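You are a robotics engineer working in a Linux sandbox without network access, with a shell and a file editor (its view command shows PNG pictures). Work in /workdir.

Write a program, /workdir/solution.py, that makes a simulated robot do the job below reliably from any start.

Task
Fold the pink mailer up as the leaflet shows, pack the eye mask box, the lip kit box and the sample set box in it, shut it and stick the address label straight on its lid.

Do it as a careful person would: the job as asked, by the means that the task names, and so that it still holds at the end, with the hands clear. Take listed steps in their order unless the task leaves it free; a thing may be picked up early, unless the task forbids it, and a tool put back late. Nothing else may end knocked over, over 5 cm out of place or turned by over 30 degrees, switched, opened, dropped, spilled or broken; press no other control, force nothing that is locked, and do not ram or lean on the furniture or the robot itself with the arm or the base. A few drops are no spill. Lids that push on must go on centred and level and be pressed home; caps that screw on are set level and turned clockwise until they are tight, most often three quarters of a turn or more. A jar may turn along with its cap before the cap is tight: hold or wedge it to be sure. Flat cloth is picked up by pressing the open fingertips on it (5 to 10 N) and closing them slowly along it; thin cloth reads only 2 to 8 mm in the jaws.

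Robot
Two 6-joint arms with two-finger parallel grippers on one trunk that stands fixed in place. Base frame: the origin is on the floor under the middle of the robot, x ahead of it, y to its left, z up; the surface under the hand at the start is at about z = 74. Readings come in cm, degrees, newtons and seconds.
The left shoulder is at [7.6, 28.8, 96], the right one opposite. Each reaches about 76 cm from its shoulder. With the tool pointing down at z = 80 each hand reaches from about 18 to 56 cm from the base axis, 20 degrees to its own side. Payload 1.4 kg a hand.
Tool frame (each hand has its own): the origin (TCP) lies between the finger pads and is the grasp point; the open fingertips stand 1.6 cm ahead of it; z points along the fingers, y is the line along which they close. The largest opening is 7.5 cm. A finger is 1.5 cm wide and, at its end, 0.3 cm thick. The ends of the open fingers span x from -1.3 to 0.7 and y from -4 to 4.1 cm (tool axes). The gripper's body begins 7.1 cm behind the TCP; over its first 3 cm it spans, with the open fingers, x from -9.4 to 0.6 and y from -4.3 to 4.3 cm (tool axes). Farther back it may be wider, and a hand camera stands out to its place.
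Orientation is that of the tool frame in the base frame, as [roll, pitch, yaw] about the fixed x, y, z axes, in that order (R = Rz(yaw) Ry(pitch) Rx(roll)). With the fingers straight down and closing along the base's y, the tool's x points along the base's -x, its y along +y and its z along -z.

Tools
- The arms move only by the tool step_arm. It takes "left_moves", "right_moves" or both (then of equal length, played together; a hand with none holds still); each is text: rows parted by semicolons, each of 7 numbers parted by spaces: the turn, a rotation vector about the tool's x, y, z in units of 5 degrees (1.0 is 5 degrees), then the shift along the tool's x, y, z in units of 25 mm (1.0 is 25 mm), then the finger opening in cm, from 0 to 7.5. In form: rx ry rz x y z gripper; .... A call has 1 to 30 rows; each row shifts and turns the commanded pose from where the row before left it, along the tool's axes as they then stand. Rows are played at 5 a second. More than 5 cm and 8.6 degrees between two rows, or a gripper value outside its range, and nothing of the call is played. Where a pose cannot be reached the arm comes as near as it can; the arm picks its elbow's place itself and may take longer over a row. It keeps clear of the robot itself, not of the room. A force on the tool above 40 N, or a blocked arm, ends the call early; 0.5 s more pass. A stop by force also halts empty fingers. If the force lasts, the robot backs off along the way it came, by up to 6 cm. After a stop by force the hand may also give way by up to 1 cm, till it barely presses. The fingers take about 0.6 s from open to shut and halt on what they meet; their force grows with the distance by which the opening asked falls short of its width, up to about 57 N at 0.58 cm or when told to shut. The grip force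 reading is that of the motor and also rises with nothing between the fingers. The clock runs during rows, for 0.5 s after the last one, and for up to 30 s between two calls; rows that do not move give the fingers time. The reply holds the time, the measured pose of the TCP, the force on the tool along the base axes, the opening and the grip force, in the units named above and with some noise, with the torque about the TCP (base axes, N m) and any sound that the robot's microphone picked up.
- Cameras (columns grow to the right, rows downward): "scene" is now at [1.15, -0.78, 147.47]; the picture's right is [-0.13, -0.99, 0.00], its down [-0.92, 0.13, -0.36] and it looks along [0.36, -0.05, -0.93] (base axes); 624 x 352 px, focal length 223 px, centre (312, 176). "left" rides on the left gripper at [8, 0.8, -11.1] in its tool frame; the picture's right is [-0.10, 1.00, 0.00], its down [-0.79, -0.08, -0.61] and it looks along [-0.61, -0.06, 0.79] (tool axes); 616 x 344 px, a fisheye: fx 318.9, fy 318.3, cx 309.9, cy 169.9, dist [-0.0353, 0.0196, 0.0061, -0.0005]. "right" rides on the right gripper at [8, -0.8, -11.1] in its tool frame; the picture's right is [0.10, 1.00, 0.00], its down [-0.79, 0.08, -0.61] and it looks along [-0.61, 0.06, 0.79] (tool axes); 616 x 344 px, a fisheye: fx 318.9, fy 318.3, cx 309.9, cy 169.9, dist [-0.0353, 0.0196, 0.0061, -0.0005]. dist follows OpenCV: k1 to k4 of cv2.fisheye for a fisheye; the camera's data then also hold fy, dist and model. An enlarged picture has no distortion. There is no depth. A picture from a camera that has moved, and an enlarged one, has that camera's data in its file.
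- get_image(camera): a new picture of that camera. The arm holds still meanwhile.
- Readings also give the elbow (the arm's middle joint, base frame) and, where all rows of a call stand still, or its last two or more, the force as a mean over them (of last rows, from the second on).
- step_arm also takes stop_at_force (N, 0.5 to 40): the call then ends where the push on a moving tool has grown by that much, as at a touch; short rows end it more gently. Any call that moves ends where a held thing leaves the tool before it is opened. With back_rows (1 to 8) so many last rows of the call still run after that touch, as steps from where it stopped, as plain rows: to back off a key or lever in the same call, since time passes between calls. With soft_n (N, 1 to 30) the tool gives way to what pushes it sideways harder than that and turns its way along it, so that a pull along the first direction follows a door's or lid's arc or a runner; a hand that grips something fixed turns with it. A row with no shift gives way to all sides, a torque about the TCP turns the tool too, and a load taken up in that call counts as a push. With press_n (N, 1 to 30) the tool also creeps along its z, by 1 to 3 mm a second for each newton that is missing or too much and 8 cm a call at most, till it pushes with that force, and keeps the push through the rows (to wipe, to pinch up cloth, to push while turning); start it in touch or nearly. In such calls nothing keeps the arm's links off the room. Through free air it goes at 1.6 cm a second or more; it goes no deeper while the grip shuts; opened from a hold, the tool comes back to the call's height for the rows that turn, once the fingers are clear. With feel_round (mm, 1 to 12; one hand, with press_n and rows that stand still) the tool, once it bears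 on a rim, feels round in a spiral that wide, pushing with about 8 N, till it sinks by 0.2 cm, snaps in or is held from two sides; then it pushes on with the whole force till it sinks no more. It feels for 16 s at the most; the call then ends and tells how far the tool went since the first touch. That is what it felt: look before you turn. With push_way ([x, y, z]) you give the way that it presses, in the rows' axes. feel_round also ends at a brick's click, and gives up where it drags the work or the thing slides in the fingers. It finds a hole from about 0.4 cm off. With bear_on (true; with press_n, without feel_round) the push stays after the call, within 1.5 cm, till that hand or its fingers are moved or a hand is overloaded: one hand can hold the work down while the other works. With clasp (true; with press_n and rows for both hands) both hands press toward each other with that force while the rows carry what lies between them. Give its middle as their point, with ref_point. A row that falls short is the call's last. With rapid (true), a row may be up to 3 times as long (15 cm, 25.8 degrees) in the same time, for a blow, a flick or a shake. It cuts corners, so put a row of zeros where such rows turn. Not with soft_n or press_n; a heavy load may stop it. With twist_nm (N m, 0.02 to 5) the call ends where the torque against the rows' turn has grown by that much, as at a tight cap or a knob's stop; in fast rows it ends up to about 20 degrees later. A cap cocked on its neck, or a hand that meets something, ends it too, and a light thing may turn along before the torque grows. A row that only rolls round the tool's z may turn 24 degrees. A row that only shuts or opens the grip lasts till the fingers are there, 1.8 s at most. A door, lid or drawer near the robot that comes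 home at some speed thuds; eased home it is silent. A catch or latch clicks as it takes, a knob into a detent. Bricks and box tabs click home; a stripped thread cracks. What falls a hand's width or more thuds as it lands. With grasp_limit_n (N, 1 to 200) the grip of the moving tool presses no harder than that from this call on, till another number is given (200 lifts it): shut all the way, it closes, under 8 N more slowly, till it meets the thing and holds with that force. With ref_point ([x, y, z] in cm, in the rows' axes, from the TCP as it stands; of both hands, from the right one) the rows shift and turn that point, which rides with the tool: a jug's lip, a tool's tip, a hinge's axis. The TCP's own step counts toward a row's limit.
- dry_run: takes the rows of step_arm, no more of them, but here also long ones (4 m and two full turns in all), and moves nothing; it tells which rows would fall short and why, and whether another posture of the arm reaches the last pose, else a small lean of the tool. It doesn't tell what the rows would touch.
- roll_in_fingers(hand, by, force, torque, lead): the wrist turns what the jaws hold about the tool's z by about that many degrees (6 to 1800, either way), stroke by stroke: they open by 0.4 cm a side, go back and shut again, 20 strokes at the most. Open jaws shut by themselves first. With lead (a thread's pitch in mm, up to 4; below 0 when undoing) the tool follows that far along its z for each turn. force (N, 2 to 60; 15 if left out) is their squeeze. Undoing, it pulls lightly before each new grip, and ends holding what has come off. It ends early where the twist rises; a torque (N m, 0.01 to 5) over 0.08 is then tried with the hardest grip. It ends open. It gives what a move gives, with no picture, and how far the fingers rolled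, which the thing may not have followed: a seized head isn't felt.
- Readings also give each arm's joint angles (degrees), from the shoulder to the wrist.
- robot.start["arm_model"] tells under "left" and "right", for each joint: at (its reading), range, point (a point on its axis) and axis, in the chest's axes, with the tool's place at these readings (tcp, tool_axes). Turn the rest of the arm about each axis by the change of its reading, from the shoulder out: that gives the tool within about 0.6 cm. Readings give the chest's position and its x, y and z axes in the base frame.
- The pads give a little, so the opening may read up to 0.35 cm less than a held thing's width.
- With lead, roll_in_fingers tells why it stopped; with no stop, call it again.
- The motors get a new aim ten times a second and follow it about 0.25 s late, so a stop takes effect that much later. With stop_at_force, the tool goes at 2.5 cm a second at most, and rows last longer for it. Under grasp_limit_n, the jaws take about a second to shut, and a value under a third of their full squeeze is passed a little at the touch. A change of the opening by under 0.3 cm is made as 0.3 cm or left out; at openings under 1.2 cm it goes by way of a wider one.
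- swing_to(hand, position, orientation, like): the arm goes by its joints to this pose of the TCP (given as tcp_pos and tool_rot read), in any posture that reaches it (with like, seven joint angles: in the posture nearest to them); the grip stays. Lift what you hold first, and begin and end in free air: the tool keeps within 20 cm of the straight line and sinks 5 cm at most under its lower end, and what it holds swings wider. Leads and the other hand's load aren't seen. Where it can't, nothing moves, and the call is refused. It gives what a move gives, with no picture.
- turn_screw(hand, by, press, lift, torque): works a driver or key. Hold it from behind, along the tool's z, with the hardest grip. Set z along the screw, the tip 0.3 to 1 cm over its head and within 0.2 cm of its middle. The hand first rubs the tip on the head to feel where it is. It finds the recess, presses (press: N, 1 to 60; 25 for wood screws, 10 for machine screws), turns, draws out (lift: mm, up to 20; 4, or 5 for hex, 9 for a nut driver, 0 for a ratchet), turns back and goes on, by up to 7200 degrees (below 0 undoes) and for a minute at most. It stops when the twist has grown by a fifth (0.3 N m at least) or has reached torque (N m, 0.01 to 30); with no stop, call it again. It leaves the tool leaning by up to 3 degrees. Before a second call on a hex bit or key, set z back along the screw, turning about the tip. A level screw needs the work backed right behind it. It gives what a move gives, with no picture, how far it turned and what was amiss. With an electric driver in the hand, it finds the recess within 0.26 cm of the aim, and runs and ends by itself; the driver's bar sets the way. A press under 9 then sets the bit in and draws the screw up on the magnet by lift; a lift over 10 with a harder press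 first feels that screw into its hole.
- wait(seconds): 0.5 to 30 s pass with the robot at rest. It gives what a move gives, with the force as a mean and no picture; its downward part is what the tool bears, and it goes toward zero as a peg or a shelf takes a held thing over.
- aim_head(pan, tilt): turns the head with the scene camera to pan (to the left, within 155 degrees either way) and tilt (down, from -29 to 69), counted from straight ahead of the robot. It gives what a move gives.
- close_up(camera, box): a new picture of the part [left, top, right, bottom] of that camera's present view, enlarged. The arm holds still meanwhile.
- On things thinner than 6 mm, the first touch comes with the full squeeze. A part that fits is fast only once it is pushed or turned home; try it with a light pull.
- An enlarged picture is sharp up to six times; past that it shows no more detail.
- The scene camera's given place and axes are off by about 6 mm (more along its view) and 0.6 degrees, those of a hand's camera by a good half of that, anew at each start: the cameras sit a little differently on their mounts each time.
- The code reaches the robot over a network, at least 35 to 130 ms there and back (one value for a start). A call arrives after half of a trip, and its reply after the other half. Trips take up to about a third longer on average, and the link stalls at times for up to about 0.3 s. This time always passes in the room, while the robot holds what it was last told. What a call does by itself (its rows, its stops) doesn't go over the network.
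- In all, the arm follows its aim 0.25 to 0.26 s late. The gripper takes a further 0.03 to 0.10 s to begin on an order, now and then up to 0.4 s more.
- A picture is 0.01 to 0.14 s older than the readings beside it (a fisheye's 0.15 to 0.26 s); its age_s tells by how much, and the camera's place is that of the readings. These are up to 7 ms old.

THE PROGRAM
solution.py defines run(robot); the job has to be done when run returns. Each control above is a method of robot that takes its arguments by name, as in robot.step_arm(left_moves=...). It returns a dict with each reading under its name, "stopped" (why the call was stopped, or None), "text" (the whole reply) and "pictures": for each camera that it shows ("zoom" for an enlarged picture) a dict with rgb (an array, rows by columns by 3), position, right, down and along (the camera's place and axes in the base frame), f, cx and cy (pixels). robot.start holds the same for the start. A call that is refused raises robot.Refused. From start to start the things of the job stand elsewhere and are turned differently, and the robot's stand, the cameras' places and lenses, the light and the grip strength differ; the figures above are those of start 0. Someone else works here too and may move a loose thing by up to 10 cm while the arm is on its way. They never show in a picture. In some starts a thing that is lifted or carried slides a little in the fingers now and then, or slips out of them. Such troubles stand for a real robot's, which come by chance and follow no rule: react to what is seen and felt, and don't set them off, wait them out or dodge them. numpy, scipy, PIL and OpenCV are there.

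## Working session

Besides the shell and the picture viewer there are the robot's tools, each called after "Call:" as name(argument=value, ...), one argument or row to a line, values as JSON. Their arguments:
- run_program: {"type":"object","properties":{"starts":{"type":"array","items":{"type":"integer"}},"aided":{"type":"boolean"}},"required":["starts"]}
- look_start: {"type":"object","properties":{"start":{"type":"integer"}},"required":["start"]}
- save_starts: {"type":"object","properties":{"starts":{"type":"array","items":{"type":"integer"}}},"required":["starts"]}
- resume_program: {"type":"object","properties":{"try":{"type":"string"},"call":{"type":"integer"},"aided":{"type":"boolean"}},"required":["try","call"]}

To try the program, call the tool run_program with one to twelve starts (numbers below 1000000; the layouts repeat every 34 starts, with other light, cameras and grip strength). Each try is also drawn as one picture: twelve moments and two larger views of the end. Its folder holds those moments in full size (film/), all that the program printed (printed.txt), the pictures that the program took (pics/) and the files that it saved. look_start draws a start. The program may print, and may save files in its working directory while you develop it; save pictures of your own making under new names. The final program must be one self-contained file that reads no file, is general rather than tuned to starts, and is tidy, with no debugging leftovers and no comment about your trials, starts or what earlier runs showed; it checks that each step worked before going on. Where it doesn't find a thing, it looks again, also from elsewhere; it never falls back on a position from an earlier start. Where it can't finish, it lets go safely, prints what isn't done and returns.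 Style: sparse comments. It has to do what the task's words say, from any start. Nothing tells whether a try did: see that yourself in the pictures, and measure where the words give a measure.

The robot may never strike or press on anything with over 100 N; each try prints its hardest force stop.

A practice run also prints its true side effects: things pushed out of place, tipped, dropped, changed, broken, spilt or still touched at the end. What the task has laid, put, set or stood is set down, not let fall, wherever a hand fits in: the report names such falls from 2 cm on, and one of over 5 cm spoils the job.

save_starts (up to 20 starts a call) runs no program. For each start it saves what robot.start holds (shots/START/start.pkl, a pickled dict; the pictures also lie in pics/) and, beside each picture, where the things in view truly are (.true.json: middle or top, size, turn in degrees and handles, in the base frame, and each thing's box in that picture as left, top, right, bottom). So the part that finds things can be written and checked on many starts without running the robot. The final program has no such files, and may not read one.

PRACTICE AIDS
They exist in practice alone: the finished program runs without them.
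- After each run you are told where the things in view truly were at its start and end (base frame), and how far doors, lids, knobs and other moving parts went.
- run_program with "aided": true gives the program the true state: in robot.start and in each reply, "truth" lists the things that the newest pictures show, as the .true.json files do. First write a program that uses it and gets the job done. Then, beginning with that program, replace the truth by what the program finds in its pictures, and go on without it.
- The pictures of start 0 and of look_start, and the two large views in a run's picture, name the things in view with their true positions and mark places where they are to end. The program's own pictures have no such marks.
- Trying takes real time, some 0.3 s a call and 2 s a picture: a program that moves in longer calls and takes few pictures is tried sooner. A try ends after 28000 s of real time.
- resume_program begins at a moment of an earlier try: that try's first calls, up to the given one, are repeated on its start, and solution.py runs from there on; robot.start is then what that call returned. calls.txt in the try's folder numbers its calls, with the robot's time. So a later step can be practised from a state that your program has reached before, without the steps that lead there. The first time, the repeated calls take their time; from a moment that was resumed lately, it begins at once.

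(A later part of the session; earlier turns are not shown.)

Call:
run_program(
  starts=[21,22,24,25,26,27,30,62,63,65,71,50],
  aided=true,
)

```text
start 21: the program ran to its end; ended at 643 s after 315 calls; force stops 0; side effects: none; picture: runs/105_start21/film.png
truly, at the start (base frame, cm): pink mailer middle [40.5, -7.6, 74.1], turned -91.0 degrees; eye mask box middle [44.8, -42.8, 74.8], turned -47.0 degrees; pink mailer inside top [40.9, -7.6, 74.3], turned -91.0 degrees; lip kit box middle [52.1, -28.2, 74.8], turned -44.0 degrees; sample set box middle [62.6, -27.4, 74.8], turned -10.0 degrees; address label middle [47.4, 30.6, 81.5], turned -76.0 degrees; pink mailer left front ear middle [31.9, 4.2, 74.1], turned to -0.0 degrees (shut 90.0, open 0.0); pink mailer front wall middle [31.5, -7.4, 74.1], turned to -0.0 degrees (shut 90.0, open 0.0); pink mailer left outer wall middle [40.8, 4.9, 74.1], turned to -0.0 degrees (shut 90.0, open 0.0); pink mailer left wall top middle [40.9, 8.4, 74.1], turned to 0.0 degrees (shut 90.0, open 0.0); pink mailer left inner wall middle [41.0, 11.8, 74.1], turned to 0.0 degrees (shut 90.0, open 0.0); pink mailer left back ear middle [49.7, 3.8, 74.1], turned to 0.0 degrees (shut 90.0, open 0.0); pink mailer right front ear middle [31.3, -19.0, 74.1], turned to -0.0 degrees (shut 90.0, open 0.0); pink mailer back wall middle [49.6, -7.8, 74.1], turned to -0.0 degrees (shut 90.0, open 0.0); pink mailer right outer wall middle [40.2, -20.1, 74.1], turned to -0.0 degrees (shut 90.0, open 0.0); pink mailer right wall top middle [40.1, -23.6, 74.1], turned to 0.0 degrees (shut 90.0, open 0.0)
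truly, at the end (base frame, cm): pink mailer middle [43.9, 6.3, 74.1], turned -81.0 degrees; address label middle [44.2, 4.3, 80.4], turned -81.0 degrees; label feeder middle [50.9, 31.5, 77.7], turned -76.0 degrees; pink mailer left wall top middle [42.4, 15.2, 80.5], turned to 85.9 degrees (shut 90.0, open 0.0); pink mailer left front ear middle [39.2, 14.7, 77.2], turned to 89.5 degrees (shut 90.0, open 0.0); pink mailer left outer wall middle [42.4, 15.6, 77.3], turned to 89.6 degrees (shut 90.0, open 0.0); pink mailer left inner wall middle [42.5, 14.8, 77.4], turned to 93.4 degrees (shut 90.0, open 0.0); pink mailer left lid wing middle [42.7, 13.9, 77.9], turned to 103.1 degrees (shut 90.0, open 0.0)
truly, parts that move: pink mailer left front ear turns from 90 (shut) to 0 (open) degrees: -0 at the start, -0 to 149.6 on the way, 89.5 at the end; pink mailer front wall turns from 90 (shut) to 0 (open) degrees: -0 at the start, -0 to 89.7 on the way, 89.4 at the end; pink mailer left outer wall turns from 90 (shut) to 0 (open) degrees: -0 at the start, -0 to 90.4 on the way, 89.6 at the end; pink mailer left wall top turns from 90 (shut) to 0 (open) degrees: 0 at the start, 0 to 98.9 on the way, 85.9 at the end; pink mailer left inner wall turns from 90 (shut) to 0 (open) degrees: 0 at the start, 0 to 102.1 on the way, 93.4 at the end; pink mailer left back ear turns from 90 (shut) to 0 (open) degrees: 0 at the start, -0.4 to 165.3 on the way, 89.5 at the end; pink mailer right front ear turns from 90 (shut) to 0 (open) degrees: -0 at the start, -0 to 172 on the way, 89.5 at the end; pink mailer back wall turns from 90 (shut) to 0 (open) degrees: -0 at the start, -1.2 to 136.8 on the way, 91 at the end
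DONE

start 22: the program ran to its end; ended at 655 s after 321 calls; force stops 0; side effects: none; picture: runs/105_start22/film.png
truly, at the start (base frame, cm): pink mailer middle [35.6, 2.3, 74.1], turned -107.0 degrees; eye mask box middle [25.6, -27.9, 74.8], turned -86.0 degrees; pink mailer inside top [36.0, 2.2, 74.3], turned -107.0 degrees; lip kit box middle [37.1, -46.8, 74.8], turned 174.0 degrees; sample set box middle [37.1, -33.9, 74.8], turned 27.0 degrees; address label middle [40.7, 33.0, 81.5], turned -60.0 degrees; pink mailer front wall middle [26.9, 4.9, 74.1], turned to 0.0 degrees (shut 90.0, open 0.0); pink mailer right inner wall middle [30.0, -16.3, 74.1], turned to 0.0 degrees (shut 90.0, open 0.0); pink mailer left front ear middle [30.3, 16.0, 74.1], turned to -0.0 degrees (shut 90.0, open 0.0); pink mailer right wall top middle [31.0, -13.0, 74.1], turned to 0.0 degrees (shut 90.0, open 0.0); pink mailer right back ear middle [40.8, -11.3, 74.1], turned to 0.0 degrees (shut 90.0, open 0.0); pink mailer left outer wall middle [39.1, 14.3, 74.1], turned to -0.0 degrees (shut 90.0, open 0.0); pink mailer right outer wall middle [32.0, -9.6, 74.1], turned to -0.0 degrees (shut 90.0, open 0.0); pink mailer right front ear middle [23.7, -6.3, 74.1], turned to -0.0 degrees (shut 90.0, open 0.0); pink mailer right lid wing middle [49.8, -12.9, 74.1], turned to 0.0 degrees (shut 90.0, open 0.0); pink mailer left wall top middle [40.1, 17.7, 74.1], turned to 0.0 degrees (shut 90.0, open 0.0)
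truly, at the end (base frame, cm): pink mailer middle [43.7, 6.3, 74.1], turned -80.0 degrees; address label middle [44.3, 4.5, 80.4], turned -79.0 degrees; label feeder middle [43.7, 34.8, 77.7], turned -60.0 degrees; pink mailer left wall top middle [42.1, 15.1, 80.5], turned to 84.8 degrees (shut 90.0, open 0.0); pink mailer left outer wall middle [42.0, 15.5, 77.3], turned to 89.6 degrees (shut 90.0, open 0.0); pink mailer left inner wall middle [42.2, 14.8, 77.4], turned to 94.6 degrees (shut 90.0, open 0.0); pink mailer left lid wing middle [42.4, 13.8, 77.9], turned to 103.1 degrees (shut 90.0, open 0.0); mailer leaflet middle [63.4, 36.2, 87.3], turned -90.0 degrees
truly, parts that move: pink mailer front wall turns from 90 (shut) to 0 (open) degrees: 0 at the start, 0 to 89.9 on the way, 89.3 at the end; pink mailer right inner wall turns from 90 (shut) to 0 (open) degrees: 0 at the start, 0 to 106.9 on the way, 98.8 at the end; pink mailer left front ear turns from 90 (shut) to 0 (open) degrees: -0 at the start, -0 to 154.6 on the way, 89.5 at the end; pink mailer right wall top turns from 90 (shut) to 0 (open) degrees: 0 at the start, 0 to 98.3 on the way, 80.4 at the end; pink mailer right back ear turns from 90 (shut) to 0 (open) degrees: 0 at the start, -0.3 to 151.3 on the way, 89.5 at the end; pink mailer left outer wall turns from 90 (shut) to 0 (open) degrees: -0 at the start, -0 to 90.5 on the way, 89.6 at the end; pink mailer right outer wall turns from 90 (shut) to 0 (open) degrees: -0 at the start, -2.3 to 90.4 on the way, 89.6 at the end; pink mailer right front ear turns from 90 (shut) to 0 (open) degrees: -0 at the start, -0 to 172 on the way, 89.5 at the end
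DONE

start 24: the program ran to its end; ended at 656 s after 318 calls; force stops 2, the hardest at 40 N; side effects: none; picture: runs/105_start24/film.png
truly, at the start (base frame, cm): pink mailer middle [34.4, 8.7, 74.1], turned -120.0 degrees; eye mask box middle [35.3, -23.8, 74.8], turned 118.0 degrees; pink mailer inside top [34.8, 8.5, 74.3], turned -120.0 degrees; lip kit box middle [30.0, -38.0, 74.8], turned 23.0 degrees; sample set box middle [54.1, -21.3, 74.8], turned 42.0 degrees; address label middle [34.2, 49.8, 81.5], turned -67.0 degrees; pink mailer front wall middle [26.6, 13.1, 74.1], turned to 0.0 degrees (shut 90.0, open 0.0); pink mailer left front ear middle [32.4, 23.2, 74.1], turned to -0.0 degrees (shut 90.0, open 0.0); pink mailer right back ear middle [36.4, -5.8, 74.1], turned to 0.0 degrees (shut 90.0, open 0.0); pink mailer right lid wing middle [44.9, -9.4, 74.1], turned to 0.0 degrees (shut 90.0, open 0.0); pink mailer left outer wall middle [40.6, 19.5, 74.1], turned to -0.0 degrees (shut 90.0, open 0.0); pink mailer back wall middle [42.3, 4.2, 74.1], turned to -0.0 degrees (shut 90.0, open 0.0); pink mailer right front ear middle [20.9, 3.0, 74.1], turned to -0.0 degrees (shut 90.0, open 0.0); pink mailer right inner wall middle [24.8, -8.2, 74.1], turned to 0.0 degrees (shut 90.0, open 0.0); pink mailer left wall top middle [42.3, 22.6, 74.1], turned to 0.0 degrees (shut 90.0, open 0.0); pink mailer right outer wall middle [28.2, -2.2, 74.1], turned to -0.0 degrees (shut 90.0, open 0.0)
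truly, at the end (base frame, cm): pink mailer middle [46.5, 0.2, 74.1], turned -99.0 degrees; address label middle [46.4, -1.6, 80.4], turned -99.0 degrees; label feeder middle [37.5, 51.2, 77.7], turned -67.0 degrees; mailer leaflet middle [61.0, 51.7, 87.3], turned -88.0 degrees; pink mailer right wall top middle [45.2, -8.7, 80.5], turned to 80.9 degrees (shut 90.0, open 0.0); pink mailer right front ear middle [41.9, -8.2, 77.2], turned to 89.7 degrees (shut 90.0, open 0.0)
truly, parts that move: pink mailer front wall turns from 90 (shut) to 0 (open) degrees: 0 at the start, 0 to 89.4 on the way, 89.3 at the end; pink mailer left front ear turns from 90 (shut) to 0 (open) degrees: -0 at the start, -0 to 149.5 on the way, 89.5 at the end; pink mailer right back ear turns from 90 (shut) to 0 (open) degrees: 0 at the start, -0.3 to 157.3 on the way, 89.5 at the end; pink mailer right lid wing turns from 90 (shut) to 0 (open) degrees: 0 at the start, -21.9 to 172 on the way, 103.1 at the end; pink mailer left outer wall turns from 90 (shut) to 0 (open) degrees: -0 at the start, -0 to 90.4 on the way, 89.6 at the end; pink mailer back wall turns from 90 (shut) to 0 (open) degrees: -0 at the start, -0.9 to 137 on the way, 91.1 at the end; pink mailer right front ear turns from 90 (shut) to 0 (open) degrees: -0 at the start, -0 to 172 on the way, 89.7 at the end; pink mailer right inner wall turns from 90 (shut) to 0 (open) degrees: 0 at the start, 0 to 107.2 on the way, 98.3 at the end
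DONE

start 25: the program ran to its end; ended at 641 s after 310 calls; force stops 0; side effects: none; picture: runs/105_start25/film.png
truly, at the start (base frame, cm): pink mailer middle [37.6, 11.8, 74.1], turned -115.0 degrees; eye mask box middle [31.1, -30.2, 74.8], turned -85.0 degrees; pink mailer inside top [38.0, 11.6, 74.3], turned -115.0 degrees; lip kit box middle [62.5, -11.7, 74.8], turned -166.0 degrees; sample set box middle [42.3, -23.9, 74.8], turned -168.0 degrees; address label middle [31.8, 45.8, 81.5], turned -105.0 degrees; pink mailer front wall middle [29.4, 15.5, 74.1], turned to 0.0 degrees (shut 90.0, open 0.0); pink mailer left front ear middle [34.3, 26.1, 74.1], turned to -0.0 degrees (shut 90.0, open 0.0); pink mailer left outer wall middle [42.8, 23.1, 74.1], turned to -0.0 degrees (shut 90.0, open 0.0); pink mailer left wall top middle [44.3, 26.3, 74.1], turned to 0.0 degrees (shut 90.0, open 0.0); pink mailer left inner wall middle [45.7, 29.4, 74.1], turned to 0.0 degrees (shut 90.0, open 0.0); pink mailer back wall middle [45.8, 8.0, 74.1], turned to -0.0 degrees (shut 90.0, open 0.0); pink mailer left back ear middle [50.6, 18.6, 74.1], turned to 0.0 degrees (shut 90.0, open 0.0); pink mailer right front ear middle [24.7, 4.9, 74.1], turned to -0.0 degrees (shut 90.0, open 0.0); pink mailer right outer wall middle [32.4, 0.4, 74.1], turned to -0.0 degrees (shut 90.0, open 0.0); pink mailer right wall top middle [30.9, -2.8, 74.1], turned to 0.0 degrees (shut 90.0, open 0.0)
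truly, at the end (base frame, cm): pink mailer middle [46.6, 0.0, 74.1], turned -99.0 degrees; address label middle [45.9, -2.0, 80.4], turned -98.0 degrees; label feeder middle [35.2, 44.9, 77.7], turned -105.0 degrees; pink mailer right wall top middle [45.2, -9.0, 80.5], turned to 80.6 degrees (shut 90.0, open 0.0)
truly, parts that move: pink mailer front wall turns from 90 (shut) to 0 (open) degrees: 0 at the start, 0 to 90.6 on the way, 89.4 at the end; pink mailer left front ear turns from 90 (shut) to 0 (open) degrees: -0 at the start, -0 to 149 on the way, 89.5 at the end; pink mailer left outer wall turns from 90 (shut) to 0 (open) degrees: -0 at the start, -0 to 90.4 on the way, 89.6 at the end; pink mailer left wall top turns from 90 (shut) to 0 (open) degrees: 0 at the start, 0 to 99.1 on the way, 85.1 at the end; pink mailer left inner wall turns from 90 (shut) to 0 (open) degrees: 0 at the start, 0 to 104.5 on the way, 94.3 at the end; pink mailer back wall turns from 90 (shut) to 0 (open) degrees: -0 at the start, -1.3 to 136.7 on the way, 90.8 at the end; pink mailer left back ear turns from 90 (shut) to 0 (open) degrees: 0 at the start, -1.2 to 160.8 on the way, 89.5 at the end; pink mailer right front ear turns from 90 (shut) to 0 (open) degrees: -0 at the start, -0 to 172 on the way, 89.6 at the end
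DONE

start 26: the program ran to its end; ended at 627 s after 299 calls; force stops 0; side effects: none; picture: runs/105_start26/film.png
truly, at the start (base frame, cm): pink mailer middle [39.6, -3.4, 74.1], turned -104.0 degrees; eye mask box middle [54.1, -31.5, 74.8], turned 105.0 degrees; pink mailer inside top [40.0, -3.5, 74.3], turned -104.0 degrees; lip kit box middle [41.9, -44.3, 74.8], turned -42.0 degrees; sample set box middle [27.4, -35.2, 74.8], turned -44.0 degrees; address label middle [35.0, 40.5, 81.5], turned -58.0 degrees; pink mailer front wall middle [30.8, -1.2, 74.1], turned to 0.0 degrees (shut 90.0, open 0.0); pink mailer left front ear middle [33.7, 10.1, 74.1], turned to -0.0 degrees (shut 90.0, open 0.0); pink mailer right inner wall middle [34.8, -22.2, 74.1], turned to 0.0 degrees (shut 90.0, open 0.0); pink mailer right wall top middle [35.7, -18.9, 74.1], turned to 0.0 degrees (shut 90.0, open 0.0); pink mailer right outer wall middle [36.5, -15.5, 74.1], turned to -0.0 degrees (shut 90.0, open 0.0); pink mailer left outer wall middle [42.6, 8.8, 74.1], turned to -0.0 degrees (shut 90.0, open 0.0); pink mailer right front ear middle [28.1, -12.5, 74.1], turned to -0.0 degrees (shut 90.0, open 0.0); pink mailer left wall top middle [43.5, 12.2, 74.1], turned to 0.0 degrees (shut 90.0, open 0.0); pink mailer right back ear middle [45.4, -16.8, 74.1], turned to 0.0 degrees (shut 90.0, open 0.0); pink mailer left inner wall middle [44.3, 15.5, 74.1], turned to 0.0 degrees (shut 90.0, open 0.0)
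truly, at the end (base frame, cm): pink mailer middle [43.4, 6.6, 74.1], turned -80.0 degrees; address label middle [43.9, 4.7, 80.4], turned -78.0 degrees; label feeder middle [38.0, 42.4, 77.7], turned -58.0 degrees; pink mailer left wall top middle [41.8, 15.5, 80.5], turned to 85.4 degrees (shut 90.0, open 0.0); pink mailer left outer wall middle [41.7, 15.8, 77.3], turned to 89.6 degrees (shut 90.0, open 0.0); pink mailer left inner wall middle [41.8, 15.1, 77.4], turned to 94.0 degrees (shut 90.0, open 0.0); mailer leaflet middle [61.0, 38.4, 87.3], turned -92.0 degrees; pink mailer left lid wing middle [42.1, 14.2, 77.9], turned to 103.1 degrees (shut 90.0, open 0.0)
truly, parts that move: pink mailer front wall turns from 90 (shut) to 0 (open) degrees: 0 at the start, 0 to 89.5 on the way, 89.3 at the end; pink mailer left front ear turns from 90 (shut) to 0 (open) degrees: -0 at the start, -0 to 166.1 on the way, 89.5 at the end; pink mailer right inner wall turns from 90 (shut) to 0 (open) degrees: 0 at the start, -0.1 to 105.2 on the way, 98.7 at the end; pink mailer right wall top turns from 90 (shut) to 0 (open) degrees: 0 at the start, 0 to 99.2 on the way, 80.5 at the end; pink mailer right outer wall turns from 90 (shut) to 0 (open) degrees: -0 at the start, -4.7 to 90.4 on the way, 89.6 at the end; pink mailer left outer wall turns from 90 (shut) to 0 (open) degrees: -0 at the start, -0 to 90.7 on the way, 89.6 at the end; pink mailer right front ear turns from 90 (shut) to 0 (open) degrees: -0 at the start, -0 to 172 on the way, 89.5 at the end; pink mailer left wall top turns from 90 (shut) to 0 (open) degrees: 0 at the start, 0 to 98.3 on the way, 85.4 at the end
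DONE

start 27: the program ran to its end; ended at 643 s after 300 calls; force stops 0; side effects: none; picture: runs/105_start27/film.png
truly, at the start (base frame, cm): pink mailer middle [38.1, 15.7, 74.1], turned -99.0 degrees; eye mask box middle [48.9, -7.0, 74.8], turned -161.0 degrees; pink mailer inside top [38.5, 15.7, 74.3], turned -99.0 degrees; lip kit box middle [31.9, -20.2, 74.8], turned -113.0 degrees; sample set box middle [61.5, -25.5, 74.8], turned 149.0 degrees; address label middle [37.4, 50.2, 81.5], turned -101.0 degrees; pink mailer front wall middle [29.1, 17.1, 74.1], turned to 0.0 degrees (shut 90.0, open 0.0); pink mailer right front ear middle [27.5, 5.6, 74.1], turned to -0.0 degrees (shut 90.0, open 0.0); pink mailer left front ear middle [31.0, 28.6, 74.1], turned to -0.0 degrees (shut 90.0, open 0.0); pink mailer right outer wall middle [36.2, 3.4, 74.1], turned to -0.0 degrees (shut 90.0, open 0.0); pink mailer left outer wall middle [40.0, 28.1, 74.1], turned to -0.0 degrees (shut 90.0, open 0.0); pink mailer right wall top middle [35.6, -0.1, 74.1], turned to 0.0 degrees (shut 90.0, open 0.0); pink mailer back wall middle [47.0, 14.4, 74.1], turned to -0.0 degrees (shut 90.0, open 0.0); pink mailer left wall top middle [40.5, 31.5, 74.1], turned to 0.0 degrees (shut 90.0, open 0.0); pink mailer right inner wall middle [35.1, -3.5, 74.1], turned to 0.0 degrees (shut 90.0, open 0.0); pink mailer right back ear middle [45.1, 2.9, 74.1], turned to 0.0 degrees (shut 90.0, open 0.0)
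truly, at the end (base frame, cm): pink mailer middle [46.8, 0.3, 74.1], turned -98.0 degrees; address label middle [46.2, -1.7, 80.4], turned -98.0 degrees; label feeder middle [40.9, 49.5, 77.7], turned -101.0 degrees; pink mailer right wall top middle [45.5, -8.7, 80.5], turned to 80.8 degrees (shut 90.0, open 0.0)
truly, parts that move: pink mailer front wall turns from 90 (shut) to 0 (open) degrees: 0 at the start, 0 to 89.4 on the way, 89.4 at the end; pink mailer right front ear turns from 90 (shut) to 0 (open) degrees: -0 at the start, -0 to 172 on the way, 89.6 at the end; pink mailer left front ear turns from 90 (shut) to 0 (open) degrees: -0 at the start, -0 to 155.8 on the way, 89.5 at the end; pink mailer right outer wall turns from 90 (shut) to 0 (open) degrees: -0 at the start, -3.5 to 90.4 on the way, 89.6 at the end; pink mailer left outer wall turns from 90 (shut) to 0 (open) degrees: -0 at the start, -0 to 90.4 on the way, 89.7 at the end; pink mailer right wall top turns from 90 (shut) to 0 (open) degrees: 0 at the start, 0 to 99 on the way, 80.8 at the end; pink mailer back wall turns from 90 (shut) to 0 (open) degrees: -0 at the start, -0.4 to 138.1 on the way, 91 at the end; pink mailer left wall top turns from 90 (shut) to 0 (open) degrees: 0 at the start, 0 to 87.2 on the way, 79.2 at the end
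DONE

start 30: the program ran to its end; ended at 643 s after 307 calls; force stops 0; side effects: none; picture: runs/105_start30/film.png
truly, at the start (base frame, cm): pink mailer middle [39.9, 2.8, 74.1], turned -101.0 degrees; eye mask box middle [63.2, -18.2, 74.8], turned 13.0 degrees; pink mailer inside top [40.3, 2.7, 74.3], turned -101.0 degrees; lip kit box middle [62.4, -37.7, 74.8], turned 35.0 degrees; sample set box middle [52.5, -30.5, 74.8], turned -93.0 degrees; address label middle [48.7, 35.8, 81.5], turned -64.0 degrees; pink mailer front wall middle [31.0, 4.5, 74.1], turned to 0.0 degrees (shut 90.0, open 0.0); pink mailer right front ear middle [28.9, -6.9, 74.1], turned to -0.0 degrees (shut 90.0, open 0.0); pink mailer left front ear middle [33.4, 15.9, 74.1], turned to -0.0 degrees (shut 90.0, open 0.0); pink mailer right outer wall middle [37.4, -9.5, 74.1], turned to -0.0 degrees (shut 90.0, open 0.0); pink mailer left outer wall middle [42.3, 15.0, 74.1], turned to -0.0 degrees (shut 90.0, open 0.0); pink mailer right wall top middle [36.8, -12.9, 74.1], turned to 0.0 degrees (shut 90.0, open 0.0); pink mailer left wall top middle [43.0, 18.4, 74.1], turned to 0.0 degrees (shut 90.0, open 0.0); pink mailer back wall middle [48.8, 1.0, 74.1], turned to -0.0 degrees (shut 90.0, open 0.0); pink mailer right inner wall middle [36.1, -16.3, 74.1], turned to 0.0 degrees (shut 90.0, open 0.0); pink mailer left inner wall middle [43.7, 21.8, 74.1], turned to 0.0 degrees (shut 90.0, open 0.0)
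truly, at the end (base frame, cm): pink mailer middle [43.4, 6.8, 74.1], turned -80.0 degrees; address label middle [43.8, 4.8, 80.4], turned -80.0 degrees; label feeder middle [51.9, 37.4, 77.7], turned -64.0 degrees; pink mailer left wall top middle [41.9, 15.7, 80.5], turned to 84.6 degrees (shut 90.0, open 0.0); pink mailer left front ear middle [38.7, 15.2, 77.2], turned to 89.5 degrees (shut 90.0, open 0.0); pink mailer left outer wall middle [41.9, 16.0, 77.3], turned to 89.6 degrees (shut 90.0, open 0.0); pink mailer left inner wall middle [42.0, 15.3, 77.4], turned to 94.7 degrees (shut 90.0, open 0.0); pink mailer left lid wing middle [42.2, 14.4, 77.9], turned to 103.1 degrees (shut 90.0, open 0.0)
truly, parts that move: pink mailer front wall turns from 90 (shut) to 0 (open) degrees: 0 at the start, 0 to 89.5 on the way, 89.3 at the end; pink mailer right front ear turns from 90 (shut) to 0 (open) degrees: -0 at the start, -0 to 172 on the way, 89.5 at the end; pink mailer left front ear turns from 90 (shut) to 0 (open) degrees: -0 at the start, -0 to 159.8 on the way, 89.5 at the end; pink mailer right outer wall turns from 90 (shut) to 0 (open) degrees: -0 at the start, -1.5 to 90.4 on the way, 89.6 at the end; pink mailer left outer wall turns from 90 (shut) to 0 (open) degrees: -0 at the start, -0 to 90.5 on the way, 89.6 at the end; pink mailer right wall top turns from 90 (shut) to 0 (open) degrees: 0 at the start, 0 to 98.2 on the way, 81.2 at the end; pink mailer left wall top turns from 90 (shut) to 0 (open) degrees: 0 at the start, 0 to 98.6 on the way, 84.6 at the end; pink mailer back wall turns from 90 (shut) to 0 (open) degrees: -0 at the start, -1.1 to 137.3 on the way, 91 at the end
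DONE

start 62: the program ran to its end; ended at 642 s after 304 calls; force stops 0; side effects: none; picture: runs/105_start62/film.png
truly, at the start (base frame, cm): pink mailer middle [37.3, -2.6, 74.1], turned -146.0 degrees; eye mask box middle [25.1, -34.1, 74.8], turned 165.0 degrees; pink mailer inside top [37.5, -3.0, 74.3], turned -146.0 degrees; lip kit box middle [43.0, -38.0, 74.8], turned -53.0 degrees; sample set box middle [34.6, -33.6, 74.8], turned -89.0 degrees; address label middle [27.3, 39.9, 81.5], turned -120.0 degrees; label feeder middle [30.4, 38.1, 77.7], turned -120.0 degrees; pink mailer right lid wing middle [38.5, -23.5, 74.1], turned to 0.0 degrees (shut 90.0, open 0.0); pink mailer right back ear middle [32.6, -16.5, 74.1], turned to 0.0 degrees (shut 90.0, open 0.0); pink mailer tuck flap middle [52.0, -24.6, 74.1], turned to -0.0 degrees (shut 90.0, open 0.0); mailer leaflet middle [56.4, 40.4, 87.3], turned -85.0 degrees; pink mailer lid middle [47.3, -17.5, 74.1], turned to -0.0 degrees (shut 90.0, open 0.0); pink mailer back wall middle [42.3, -10.2, 74.1], turned to -0.0 degrees (shut 90.0, open 0.0); pink mailer right inner wall middle [21.1, -13.5, 74.1], turned to 0.0 degrees (shut 90.0, open 0.0); pink mailer right wall top middle [24.0, -11.5, 74.1], turned to 0.0 degrees (shut 90.0, open 0.0); pink mailer right outer wall middle [26.9, -9.6, 74.1], turned to -0.0 degrees (shut 90.0, open 0.0)
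truly, at the end (base frame, cm): pink mailer middle [46.4, -0.1, 74.1], turned -98.0 degrees; address label middle [46.2, -2.0, 80.4], turned -98.0 degrees; label feeder middle [30.4, 38.1, 77.7], turned -120.0 degrees; mailer leaflet middle [56.4, 40.4, 87.3], turned -85.0 degrees; pink mailer right wall top middle [45.1, -9.0, 80.5], turned to 80.6 degrees (shut 90.0, open 0.0)
truly, parts that move: pink mailer right lid wing turns from 90 (shut) to 0 (open) degrees: 0 at the start, -22.8 to 172 on the way, 103.1 at the end; pink mailer right back ear turns from 90 (shut) to 0 (open) degrees: 0 at the start, -0.2 to 151.1 on the way, 89.5 at the end; pink mailer tuck flap turns from 90 (shut) to 0 (open) degrees: -0 at the start, -0.2 to 115.2 on the way, 88.3 at the end; pink mailer lid turns from 90 (shut) to 0 (open) degrees: -0 at the start, -1.3 to 91.4 on the way, 91.3 at the end; pink mailer back wall turns from 90 (shut) to 0 (open) degrees: -0 at the start, -1 to 137.2 on the way, 91 at the end; pink mailer right inner wall turns from 90 (shut) to 0 (open) degrees: 0 at the start, 0 to 109.6 on the way, 98.7 at the end; pink mailer right wall top turns from 90 (shut) to 0 (open) degrees: 0 at the start, 0 to 99.4 on the way, 80.6 at the end; pink mailer right outer wall turns from 90 (shut) to 0 (open) degrees: -0 at the start, -4.1 to 90.4 on the way, 89.6 at the end
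DONE

start 63: the program ran to its end; ended at 688 s after 335 calls; force stops 0; side effects: none; picture: runs/105_start63/film.png
truly, at the start (base frame, cm): pink mailer middle [28.2, 21.7, 74.1], turned -104.0 degrees; eye mask box middle [25.2, -15.1, 74.8], turned -15.0 degrees; pink mailer inside top [28.6, 21.6, 74.3], turned -104.0 degrees; lip kit box middle [52.2, -25.3, 74.8], turned 41.0 degrees; sample set box middle [41.1, -11.9, 74.8], turned -42.0 degrees; address label middle [28.1, 56.1, 81.5], turned -119.0 degrees; pink mailer back wall middle [37.0, 19.4, 74.1], turned to -0.0 degrees (shut 90.0, open 0.0); pink mailer left outer wall middle [31.3, 33.8, 74.1], turned to -0.0 degrees (shut 90.0, open 0.0); pink mailer left back ear middle [39.7, 30.7, 74.1], turned to 0.0 degrees (shut 90.0, open 0.0); pink mailer front wall middle [19.4, 23.9, 74.1], turned to 0.0 degrees (shut 90.0, open 0.0); pink mailer left wall top middle [32.1, 37.2, 74.1], turned to 0.0 degrees (shut 90.0, open 0.0); pink mailer left front ear middle [22.4, 35.1, 74.1], turned to -0.0 degrees (shut 90.0, open 0.0); pink mailer right outer wall middle [25.1, 9.6, 74.1], turned to -0.0 degrees (shut 90.0, open 0.0); pink mailer lid middle [45.6, 17.3, 74.1], turned to -0.0 degrees (shut 90.0, open 0.0); pink mailer right back ear middle [34.0, 8.2, 74.1], turned to 0.0 degrees (shut 90.0, open 0.0); pink mailer left inner wall middle [33.0, 40.5, 74.1], turned to 0.0 degrees (shut 90.0, open 0.0)
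truly, at the end (base frame, cm): pink mailer middle [45.9, 0.0, 74.1], turned -112.0 degrees; address label middle [44.6, -1.8, 80.4], turned -113.0 degrees; label feeder middle [31.2, 54.3, 77.7], turned -119.0 degrees; mailer leaflet middle [55.6, 55.8, 87.3], turned -93.0 degrees; pink mailer right wall top middle [42.4, -8.3, 80.5], turned to 80.8 degrees (shut 90.0, open 0.0)
truly, parts that move: pink mailer back wall turns from 90 (shut) to 0 (open) degrees: -0 at the start, -0.5 to 137.4 on the way, 90.8 at the end; pink mailer left outer wall turns from 90 (shut) to 0 (open) degrees: -0 at the start, -0 to 90.4 on the way, 90.4 at the end; pink mailer left back ear turns from 90 (shut) to 0 (open) degrees: 0 at the start, -1.2 to 161.8 on the way, 90.5 at the end; pink mailer front wall turns from 90 (shut) to 0 (open) degrees: 0 at the start, 0 to 90.6 on the way, 89.4 at the end; pink mailer left wall top turns from 90 (shut) to 0 (open) degrees: 0 at the start, 0 to 97.8 on the way, 81.9 at the end; pink mailer left front ear turns from 90 (shut) to 0 (open) degrees: -0 at the start, -0 to 144.8 on the way, 90 at the end; pink mailer right outer wall turns from 90 (shut) to 0 (open) degrees: -0 at the start, -3.4 to 90.4 on the way, 89.6 at the end; pink mailer lid turns from 90 (shut) to 0 (open) degrees: -0 at the start, -8 to 91.5 on the way, 91.5 at the end
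DONE

start 65: the program ran to its end; ended at 688 s after 311 calls; force stops 0; side effects: none; picture: runs/105_start65/film.png
truly, at the start (base frame, cm): pink mailer middle [32.4, -7.0, 74.1], turned -84.0 degrees; eye mask box middle [27.3, -35.6, 74.8], turned -41.0 degrees; pink mailer inside top [32.8, -6.9, 74.3], turned -84.0 degrees; lip kit box middle [55.2, -40.9, 74.8], turned -113.0 degrees; sample set box middle [58.7, -26.2, 74.8], turned 40.0 degrees; address label middle [28.3, 40.9, 81.5], turned -98.0 degrees; pink mailer left front ear middle [22.4, 3.7, 74.1], turned to -0.0 degrees (shut 90.0, open 0.0); pink mailer right inner wall middle [34.4, -26.3, 74.1], turned to 0.0 degrees (shut 90.0, open 0.0); pink mailer right wall top middle [34.0, -22.9, 74.1], turned to 0.0 degrees (shut 90.0, open 0.0); pink mailer left outer wall middle [31.2, 5.5, 74.1], turned to -0.0 degrees (shut 90.0, open 0.0); pink mailer left wall top middle [30.8, 9.0, 74.1], turned to 0.0 degrees (shut 90.0, open 0.0); pink mailer right outer wall middle [33.7, -19.4, 74.1], turned to -0.0 degrees (shut 90.0, open 0.0); pink mailer right front ear middle [24.7, -19.4, 74.1], turned to -0.0 degrees (shut 90.0, open 0.0); pink mailer left inner wall middle [30.5, 12.4, 74.1], turned to 0.0 degrees (shut 90.0, open 0.0); pink mailer front wall middle [23.5, -7.9, 74.1], turned to 0.0 degrees (shut 90.0, open 0.0); pink mailer left back ear middle [40.2, 5.5, 74.1], turned to 0.0 degrees (shut 90.0, open 0.0)
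truly, at the end (base frame, cm): pink mailer middle [41.7, -1.9, 74.1], turned -96.0 degrees; address label middle [41.7, -3.7, 80.4], turned -95.0 degrees; label feeder middle [31.8, 40.4, 77.7], turned -98.0 degrees; mailer leaflet middle [55.4, 40.0, 87.3], turned -93.0 degrees; pink mailer right wall top middle [40.8, -10.9, 80.5], turned to 81.7 degrees (shut 90.0, open 0.0); pink mailer right outer wall middle [40.8, -11.2, 77.3], turned to 89.6 degrees (shut 90.0, open 0.0); pink mailer right inner wall middle [40.9, -10.5, 77.4], turned to 97.6 degrees (shut 90.0, open 0.0); pink mailer right lid wing middle [41.1, -9.6, 77.9], turned to 103.0 degrees (shut 90.0, open 0.0)
truly, parts that move: pink mailer left front ear turns from 90 (shut) to 0 (open) degrees: -0 at the start, -0 to 158.2 on the way, 89.8 at the end; pink mailer right inner wall turns from 90 (shut) to 0 (open) degrees: 0 at the start, 0 to 103.5 on the way, 97.6 at the end; pink mailer right wall top turns from 90 (shut) to 0 (open) degrees: 0 at the start, 0 to 99.4 on the way, 81.7 at the end; pink mailer left outer wall turns from 90 (shut) to 0 (open) degrees: -0 at the start, -0 to 90.4 on the way, 89.6 at the end; pink mailer left wall top turns from 90 (shut) to 0 (open) degrees: 0 at the start, 0 to 99.1 on the way, 82.8 at the end; pink mailer right outer wall turns from 90 (shut) to 0 (open) degrees: -0 at the start, -3 to 90.4 on the way, 89.6 at the end; pink mailer right front ear turns from 90 (shut) to 0 (open) degrees: -0 at the start, -0 to 172 on the way, 89.7 at the end; pink mailer left inner wall turns from 90 (shut) to 0 (open) degrees: 0 at the start, 0 to 106.7 on the way, 96.5 at the end
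DONE

start 71: the program ran to its end; ended at 723 s after 339 calls; force stops 1, the hardest at 40 N; side effects: none; picture: runs/105_start71/film.png
truly, at the start (base frame, cm): pink mailer middle [41.5, 2.6, 74.1], turned 124.0 degrees; eye mask box middle [24.2, -31.2, 74.8], turned 8.0 degrees; pink mailer inside top [41.2, 2.4, 74.3], turned 124.0 degrees; lip kit box middle [45.0, -27.3, 74.8], turned -180.0 degrees; sample set box middle [55.2, -24.7, 74.8], turned -53.0 degrees; address label middle [29.7, 32.4, 81.5], turned -87.0 degrees; pink mailer left lid wing middle [32.3, -16.1, 74.1], turned to 0.0 degrees (shut 90.0, open 0.0); label feeder middle [33.3, 32.7, 77.7], turned -87.0 degrees; pink mailer left back ear middle [40.5, -12.0, 74.1], turned to 0.0 degrees (shut 90.0, open 0.0); mailer leaflet middle [58.4, 41.2, 87.3], turned -90.0 degrees; pink mailer lid middle [26.5, -7.3, 74.1], turned to -0.0 degrees (shut 90.0, open 0.0); pink mailer tuck flap middle [19.4, -12.0, 74.1], turned to -0.0 degrees (shut 90.0, open 0.0); pink mailer back wall middle [34.0, -2.4, 74.1], turned to -0.0 degrees (shut 90.0, open 0.0); pink mailer left wall top middle [50.3, -10.7, 74.1], turned to 0.0 degrees (shut 90.0, open 0.0); pink mailer left outer wall middle [48.4, -7.8, 74.1], turned to -0.0 degrees (shut 90.0, open 0.0); pink mailer left inner wall middle [52.2, -13.6, 74.1], turned to 0.0 degrees (shut 90.0, open 0.0)
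truly, at the end (base frame, cm): pink mailer middle [43.8, 6.2, 74.1], turned -80.0 degrees; address label middle [44.1, 4.3, 80.4], turned -80.0 degrees; label feeder middle [33.3, 32.6, 77.7], turned -88.0 degrees; mailer leaflet middle [58.7, 40.9, 87.3], turned -89.0 degrees; pink mailer left wall top middle [42.3, 15.1, 80.5], turned to 81.0 degrees (shut 90.0, open 0.0); pink mailer left front ear middle [39.0, 14.6, 77.2], turned to 89.7 degrees (shut 90.0, open 0.0); pink mailer left outer wall middle [42.2, 15.5, 77.3], turned to 89.6 degrees (shut 90.0, open 0.0); pink mailer left inner wall middle [42.3, 14.8, 77.5], turned to 98.3 degrees (shut 90.0, open 0.0); pink mailer left lid wing middle [42.6, 13.8, 77.9], turned to 103.1 degrees (shut 90.0, open 0.0)
truly, parts that move: pink mailer left lid wing turns from 90 (shut) to 0 (open) degrees: 0 at the start, -6.5 to 172 on the way, 103.1 at the end; pink mailer left back ear turns from 90 (shut) to 0 (open) degrees: 0 at the start, -1.2 to 171.1 on the way, 89.7 at the end; pink mailer lid turns from 90 (shut) to 0 (open) degrees: -0 at the start, -1.6 to 91.5 on the way, 91.4 at the end; pink mailer tuck flap turns from 90 (shut) to 0 (open) degrees: -0 at the start, -0 to 115.2 on the way, 88.1 at the end; pink mailer back wall turns from 90 (shut) to 0 (open) degrees: -0 at the start, -1.2 to 137.5 on the way, 90.8 at the end; pink mailer left wall top turns from 90 (shut) to 0 (open) degrees: 0 at the start, -0.1 to 93.6 on the way, 81 at the end; pink mailer left outer wall turns from 90 (shut) to 0 (open) degrees: -0 at the start, -0 to 90.6 on the way, 89.6 at the end; pink mailer left inner wall turns from 90 (shut) to 0 (open) degrees: 0 at the start, 0 to 110.9 on the way, 98.3 at the end
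DONE

start 50: the program ran to its end; ended at 654 s after 314 calls; force stops 0; side effects: none; picture: runs/105_start50/film.png
truly, at the start (base frame, cm): pink mailer middle [38.5, 1.8, 74.1], turned -108.0 degrees; eye mask box middle [42.0, -28.5, 74.8], turned 6.0 degrees; pink mailer inside top [38.8, 1.6, 74.3], turned -108.0 degrees; lip kit box middle [43.9, -38.6, 74.8], turned -135.0 degrees; sample set box middle [62.3, -21.2, 74.8], turned -142.0 degrees; address label middle [33.3, 37.0, 81.5], turned -114.0 degrees; pink mailer front wall middle [29.9, 4.6, 74.1], turned to 0.0 degrees (shut 90.0, open 0.0); pink mailer right front ear middle [26.3, -6.4, 74.1], turned to -0.0 degrees (shut 90.0, open 0.0); pink mailer left front ear middle [33.7, 15.6, 74.1], turned to -0.0 degrees (shut 90.0, open 0.0); pink mailer right outer wall middle [34.5, -10.1, 74.1], turned to -0.0 degrees (shut 90.0, open 0.0); pink mailer left outer wall middle [42.4, 13.6, 74.1], turned to -0.0 degrees (shut 90.0, open 0.0); pink mailer right inner wall middle [32.3, -16.7, 74.1], turned to 0.0 degrees (shut 90.0, open 0.0); pink mailer right wall top middle [33.4, -13.4, 74.1], turned to 0.0 degrees (shut 90.0, open 0.0); pink mailer left wall top middle [43.5, 16.9, 74.1], turned to 0.0 degrees (shut 90.0, open 0.0); pink mailer back wall middle [47.1, -1.1, 74.1], turned to -0.0 degrees (shut 90.0, open 0.0); pink mailer right back ear middle [43.2, -12.1, 74.1], turned to 0.0 degrees (shut 90.0, open 0.0)
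truly, at the end (base frame, cm): pink mailer middle [47.6, 0.6, 74.1], turned -97.0 degrees; address label middle [47.4, -1.5, 80.4], turned -97.0 degrees; label feeder middle [36.5, 35.5, 77.7], turned -114.0 degrees; pink mailer right wall top middle [46.5, -8.4, 80.5], turned to 83.6 degrees (shut 90.0, open 0.0); pink mailer right front ear middle [43.2, -8.0, 77.2], turned to 89.5 degrees (shut 90.0, open 0.0)
truly, parts that move: pink mailer front wall turns from 90 (shut) to 0 (open) degrees: 0 at the start, 0 to 89.4 on the way, 89.2 at the end; pink mailer right front ear turns from 90 (shut) to 0 (open) degrees: -0 at the start, -0 to 172 on the way, 89.5 at the end; pink mailer left front ear turns from 90 (shut) to 0 (open) degrees: -0 at the start, -0 to 151.3 on the way, 89.7 at the end; pink mailer right outer wall turns from 90 (shut) to 0 (open) degrees: -0 at the start, -4.2 to 90.4 on the way, 89.6 at the end; pink mailer left outer wall turns from 90 (shut) to 0 (open) degrees: -0 at the start, -0 to 90.4 on the way, 89.6 at the end; pink mailer right inner wall turns from 90 (shut) to 0 (open) degrees: 0 at the start, 0 to 109.2 on the way, 95.7 at the end; pink mailer right wall top turns from 90 (shut) to 0 (open) degrees: 0 at the start, 0 to 99.3 on the way, 83.6 at the end; pink mailer left wall top turns from 90 (shut) to 0 (open) degrees: 0 at the start, 0 to 98.8 on the way, 82 at the end
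DONE
```

```bash
cd /workdir; for d in runs/105_start*; do echo "$d: $(grep -E '^STEP|NOTE' $d/log.txt | sed -E 's/STEP (...).*/\1/; s/ +NOTE ([0-9]+) /\1:/; s/\(the readings.*//; s/out of reach, approached as far as the arm can/OOR/; s/the force on the tool passed its limit/F/' | cut -c1-110 | tr '\n' ' ' | sed 's/sur cho cle//')"; done
```

```text
runs/105_start21:  fet 64:right hand OOR: row 13 (row 13: the arm would meet the other arm; short by 0.3 cm and 0.0 degrees) 66:right hand OOR: row 1 (row 1: the arm would meet the other arm; short by 0.8 cm and 1.0 degrees) cre rai cla lef 160:heard: click, click rig 184:heard: click, click pac fol tuc 263:stopped in row 4 (left hand): the held thing left the tool; the commanded pose is now the measured one sti 
runs/105_start22:  fet cre rai 69:stopped in row 3 (left hand): the held thing left the tool; the commanded pose is now the measured one 70:stopped in row 1 (left hand): the held thing left the tool; the commanded pose is now the measured one cla lef 154:stopped in row 2 (left hand): the held thing left the tool; the commanded pose is now the measured one 162:heard: click, click rig 190:heard: click, click pac fol tuc 266:stopped in row 1 (left hand): the held thing left the tool; the commanded pose is now the measured one sti 
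runs/105_start24:  fet 55:stopped in row 4 (right hand): F at 40 N  74:stopped in row 4 (right hand): F at 40 N  cre rai cla lef 140:left hand OOR: row 7 (row 7: the arm would meet the robot's body; short by 0.4 cm and 0.0 degrees) 168:heard: click, click rig 194:heard: click, click pac fol tuc sti 
runs/105_start25:  fet cre rai cla lef 132:left hand OOR: row 7 (row 7: the arm would meet the robot's body; short by 0.7 cm and 0.0 degrees) 157:heard: click, click rig 186:heard: click, click pac fol tuc 254:stopped in row 6 (left hand): the held thing left the tool; the commanded pose is now the measured one sti 
runs/105_start26:  fet cre rai 69:stopped in row 3 (left hand): the held thing left the tool; the commanded pose is now the measured one cla lef 150:heard: click, click rig 176:heard: click, click pac fol tuc 247:stopped in row 6 (left hand): the held thing left the tool; the commanded pose is now the measured one sti 
runs/105_start27:  fet cre rai cla lef 140:stopped in row 1 (left hand): the held thing left the tool; the commanded pose is now the measured one 149:heard: click, click rig 176:heard: click, click pac fol tuc sti 
runs/105_start30:  fet cre rai cla lef 162:heard: click, click rig 185:heard: click, click pac 213:the right forearm leant on something, up to 5 N fol tuc sti 
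runs/105_start50:  fet cre rai cla lef 162:heard: click, click rig 188:heard: click, click pac fol tuc sti 
runs/105_start62:  fet cre rai cla lef 154:heard: click, click rig 178:heard: click, click pac fol tuc 248:stopped in row 8 (left hand): the held thing left the tool; the commanded pose is now the measured one sti 
runs/105_start63:  fet cre rai cla lef 186:heard: click, click rig 210:heard: click, click pac fol tuc sti 
runs/105_start65:  fet cre rai cla lef 139:left hand OOR: row 7 (row 7: the arm would meet the robot's body; short by 0.6 cm and 0.0 degrees) 163:heard: click, click rig 187:heard: click, click pac fol tuc sti 
runs/105_start71:  fet cre rai cla lef 155:left hand OOR: row 7 (row 7: the arm would meet the robot's body; short by 0.5 cm and 0.0 degrees) 183:heard: click, click rig 209:heard: click, click pac fol tuc 284:stopped in row 8 (left hand): the held thing left the tool; the commanded pose is now the measured one sti 315:stopped in row 5 (left hand): F at 40 N  
```

```bash
cd /workdir && sed -n '/STEP fetch/,/STEP crease/p' runs/105_start24/log.txt | cut -c1-170; grep -E "^ *(53|54|55|56|73|74|75)\b" runs/105_start24/calls.txt | cut -c1-200; echo; sed -n '/STEP stick/,$p' runs/105_start71/log.txt | cut -c1-170;  grep -E "^ *(313|314|315|316)\b" runs/105_start71/calls.txt | cut -c1-300; echo;  sed -n '/STEP pack/,/STEP fold_w/p' runs/105_start30/log.txt | cut -c1-120 | grep -B4 -A2 NOTE; for s in 27 63 71; do sed -n '/STEP left_side/,/STEP right/p' runs/105_start$s/log.txt | grep -E "PEEK|squeez|earBL=.*earFL" | grep -v "SEE"| cut -c1-200; done
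```

```text
STEP fetch_blank
   LOOK 44 (33.9,8.3,-119) moved [-0. -0.] 0 share 0.81/223 err [-0.47 -0.35] 1 z0.0 tilt0  | 
   LOOK 48 (33.9,8.3,-119) moved [-0. -0.] 0 share 0.72/222 err [-0.49 -0.37] 1 z0.0 tilt0 earBR=0/0 | 
   PEEK 52 lifted M=([34.5,8.8,74.1],-119.0,0)
   NOTE 55 stopped in row 4 (right hand): the force on the tool passed its limit at 40 N (the readings are from after the stop); the commanded pose is now the measured on
   scooped 0 0.0
   LOOK 63 (34.0,8.4,-119) moved [0.1 0.1] 0 share 0.78/216 err [-0.52 -0.32] 0 z0.1 tilt0 earBR=6 | 
   LOOK 67 (34.0,8.3,-119) moved [-0. -0.] 0 share 0.70/216 err [-0.54 -0.36] 0 z0.1 tilt0 earBR=3/-0 | 
   PEEK 71 lifted M=([34.5,8.8,74.1],-119.0,0) earBR=51.9
   NOTE 74 stopped in row 4 (right hand): the force on the tool passed its limit at 40 N (the readings are from after the stop); the commanded pose is now the measured on
   scooped 0 0.22
   LOOK 79 (36.1,1.4,-114) moved [0.1 0.4] -1 share 0.74/172 err [-0.37 -0.27] 0 z0.1 tilt0  | 
SAVED fetch_blank call 80 t 144.4
STEP crease_back_wall
53 92.6 s step_arm
54 93.8 s step_arm
55 95.0 s step_arm
56 95.9 s step_arm
73 129.0 s step_arm
74 130.4 s step_arm
75 131.3 s step_arm

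STEP stick_label
   find address label 0.96
   plan 2.7 (68, -12, 1) [43.19  6.64] -80
   LABEL 310 [28.4  32.64 81.78] -86.4 share 1.0 [([29.7, 32.4, 81.5], -87.0, 0)]
   LABEL 312 [28.36 32.68 81.7 ] -86.1 share 0.88 [([29.7, 32.4, 81.5], -87.0, 0)]
   PEEK 314 under M=([43.9,6.2,74.1],-80.0,0) back~=91 earBL=89.7 earFL=89.7 front=89.4 innerL=98.3 lid=91.3 outerL=89.6 topL=81 tuck=88.3 wingL=103.1
   NOTE 315 stopped in row 5 (left hand): the force on the tool passed its limit at 40 N (the readings are from after the stop); the commanded pose is now the measured on
   LABEL 318 [28.36 32.68 81.7 ] -86.1 share 0.0 [([29.4, 32.1, 88.2], -87.0, 71)]
   LOOK 319 (43.2,6.6,-80) moved [-0. -0.] 0 share 0.67/113 err [-0.72  0.43] -0 z0.0 tilt0  | back~=91 earBL=89.7 earFL=89.7
   LABEL 325 [44.16  5.27 85.84] -80.5 share 0.67 off [-0.34 -0.28  0.35] [-0.34 -0.28  0.39 -0.97  0.58] [([44.9, 4.3, 86.1], -81.0, 43)]
   box [-0.18 -0.09 -0.  ] 0.32403244584806146
   LABEL 328 [44.36  4.94 85.38] -79.6 share 0.72 off [ 0.19 -0.09  0.17] [ 0.19 -0.09  0.23  0.27  0.96] [([45.1, 4.2, 85.4], -80.0, 43)]
   box [-0.19 -0.07 -0.  ] 0.4196582244711493
   SEE 331 laid M=([43.8,6.3,74.1],-80.0,0) back=91.1 earBR=89.5 earFR=89.5 front=89.3 innerR=98.5 lid=91.2 outerR=89.6 topR=80.7 tuck=88.4 wingR=103.2
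   LOOK 338 (43.1,6.7,-80) moved [-0.1  0. ] -0 share 0.69/115 err [-0.69  0.46] -0 z0.0 tilt0 lid=95 | back~=90 earBL=89.7 earFL=89.7 front~=90
   LABEL 339 [43.26  4.67 80.6 ] -80.0 share 1.0 off [-0.01 -0.29  0.02] [-0.01 -0.29  0.02  0.23 -0.06] [([44.1, 4.3, 80.4], -80.0, 2)]
SAVED stick_label call 339 t None
DONE
313 672.7 s step_arm
314 672.8 s get_image
315 674.4 s step_arm
316 675.4 s step_arm

   find lip kit box 0.97
   carton [ 61.86 -37.76  74.85] 34 [ 61.4  -38.38  74.85] 36 1.0
   held 4.13 4.2 7.6
   held 4.13 4.2 8.2
   NOTE 213 the right forearm leant on something, up to 5 N
   held 4.13 4.2 7.7
   LOOK 218 (38.8,3.6,-92) moved [-0.  0.] -0 share 0.82/173 err [-0.2  -0.36] -1 z0.0 tilt0 lid=-0 wingL=-0/-1 wingR=-6
   LOOK 127 (38.4,-4.5,-87) moved [-0.2 -0.2] 2 share 0.80/133 err [-0.15 -0.26] 0 z0.0 tilt0 front=89/88 back=84/84 lid=-1/-1 wingR=1/-2 earBL=100/101 earFL=91 | earBR=92.5 earFR=92.9
   PEEK 135 pressed M=([38.4,-4.1,74.1],-87.0,0) back~=83 earBL=100.7 earBR=91.2 earFL=91.9 earFR=91.3 front=87.5 innerL=12.9 outerL=88.6 topL=84.6
   PEEK 142 low M=([38.5,-4.2,74.1],-87.0,0) back~=83 earBL=89.4 earBR=92.3 earFL=89.5 earFR=92.4 front=87.6 innerL=99.9 outerL=89.3 topL=71.2
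   squeezed 0.84
   PEEK 147 open M=([39.0,-4.5,74.1],-87.0,0) back~=83 earBL=89.5 earBR=93.6 earFL=89.5 earFR=93.9 front=87 innerL=104.2 outerL=89.7 topL=74.9
   squeezed 0.84
   PEEK 152 open M=([39.2,-4.5,74.1],-88.0,0) back~=85 earBL=89.5 earBR=93.8 earFL=89.5 earFR=94 front=87.2 innerL=100.6 outerL=89.6 topL=78.6
   LOOK 168 (38.6,-3.9,-86) moved [-0.2 -0.3] 2 share 0.75/138 err [0.94 0.33] 1 z0.0 tilt0 front=89/90 back=86/86 lid=-0/-2 wingR=-5/-6 earBL=97/95 earFL=88 | earBR=92.1 earFR=92.5
   PEEK 176 pressed M=([37.8,-4.0,74.1],-89.0,0) back~=88 earBL=94.9 earBR=90.6 earFL=89.2 earFR=90.7 front=89.5 innerL=13.3 outerL=85.9 topL=90.9
   PEEK 182 low M=([37.8,-4.1,74.1],-89.0,0) back~=87 earBL=90.2 earBR=91.2 earFL=90 earFR=91.2 front=89.5 innerL=89.4 outerL=90.4 topL=78.2
   squeezed 0.85
   PEEK 187 open M=([38.2,-4.5,74.1],-88.0,0) back~=86 earBL=89.5 earBR=91.7 earFL=89.5 earFR=91.9 front=89.7 innerL=98.9 outerL=89.6 topL=80.3
   LOOK 162 (38.6,-12.2,-86) moved [-0.2 -0.2] 2 share 0.87/148 err [-0.56  0.49] 0 z0.0 tilt0 front=89/89 back=84/85 lid=-0/-1 wingR=-7/-9 earBL=100/101 earFL=97 | earBR=92.1 earFR=92.5
   PEEK 170 pressed M=([39.2,-12.3,74.1],-88.0,0) back~=85 earBL=101.3 earBR=90.1 earFL=95.4 earFR=90.1 front=88.7 innerL=13.3 outerL=88.6 topL=86.8
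   PEEK 176 low M=([39.3,-12.5,74.2],-88.0,0) back~=86 earBL=91.4 earBR=91.3 earFL=92.3 earFR=91.3 front=88.7 innerL=85.3 outerL=90.4 topL=80.9
   squeezed 0.86
   PEEK 181 open M=([39.6,-12.9,74.1],-87.0,0) back~=85 earBL=89.6 earBR=92.6 earFL=89.5 earFR=92.7 front=88.9 innerL=103.5 outerL=89.7 topL=75.6
   squeezed 0.85
   PEEK 186 open M=([39.5,-12.9,74.1],-87.0,0) back~=85 earBL=89.7 earBR=92 earFL=89.5 earFR=92.2 front=88.9 innerL=99.2 outerL=89.6 topL=80.1
```

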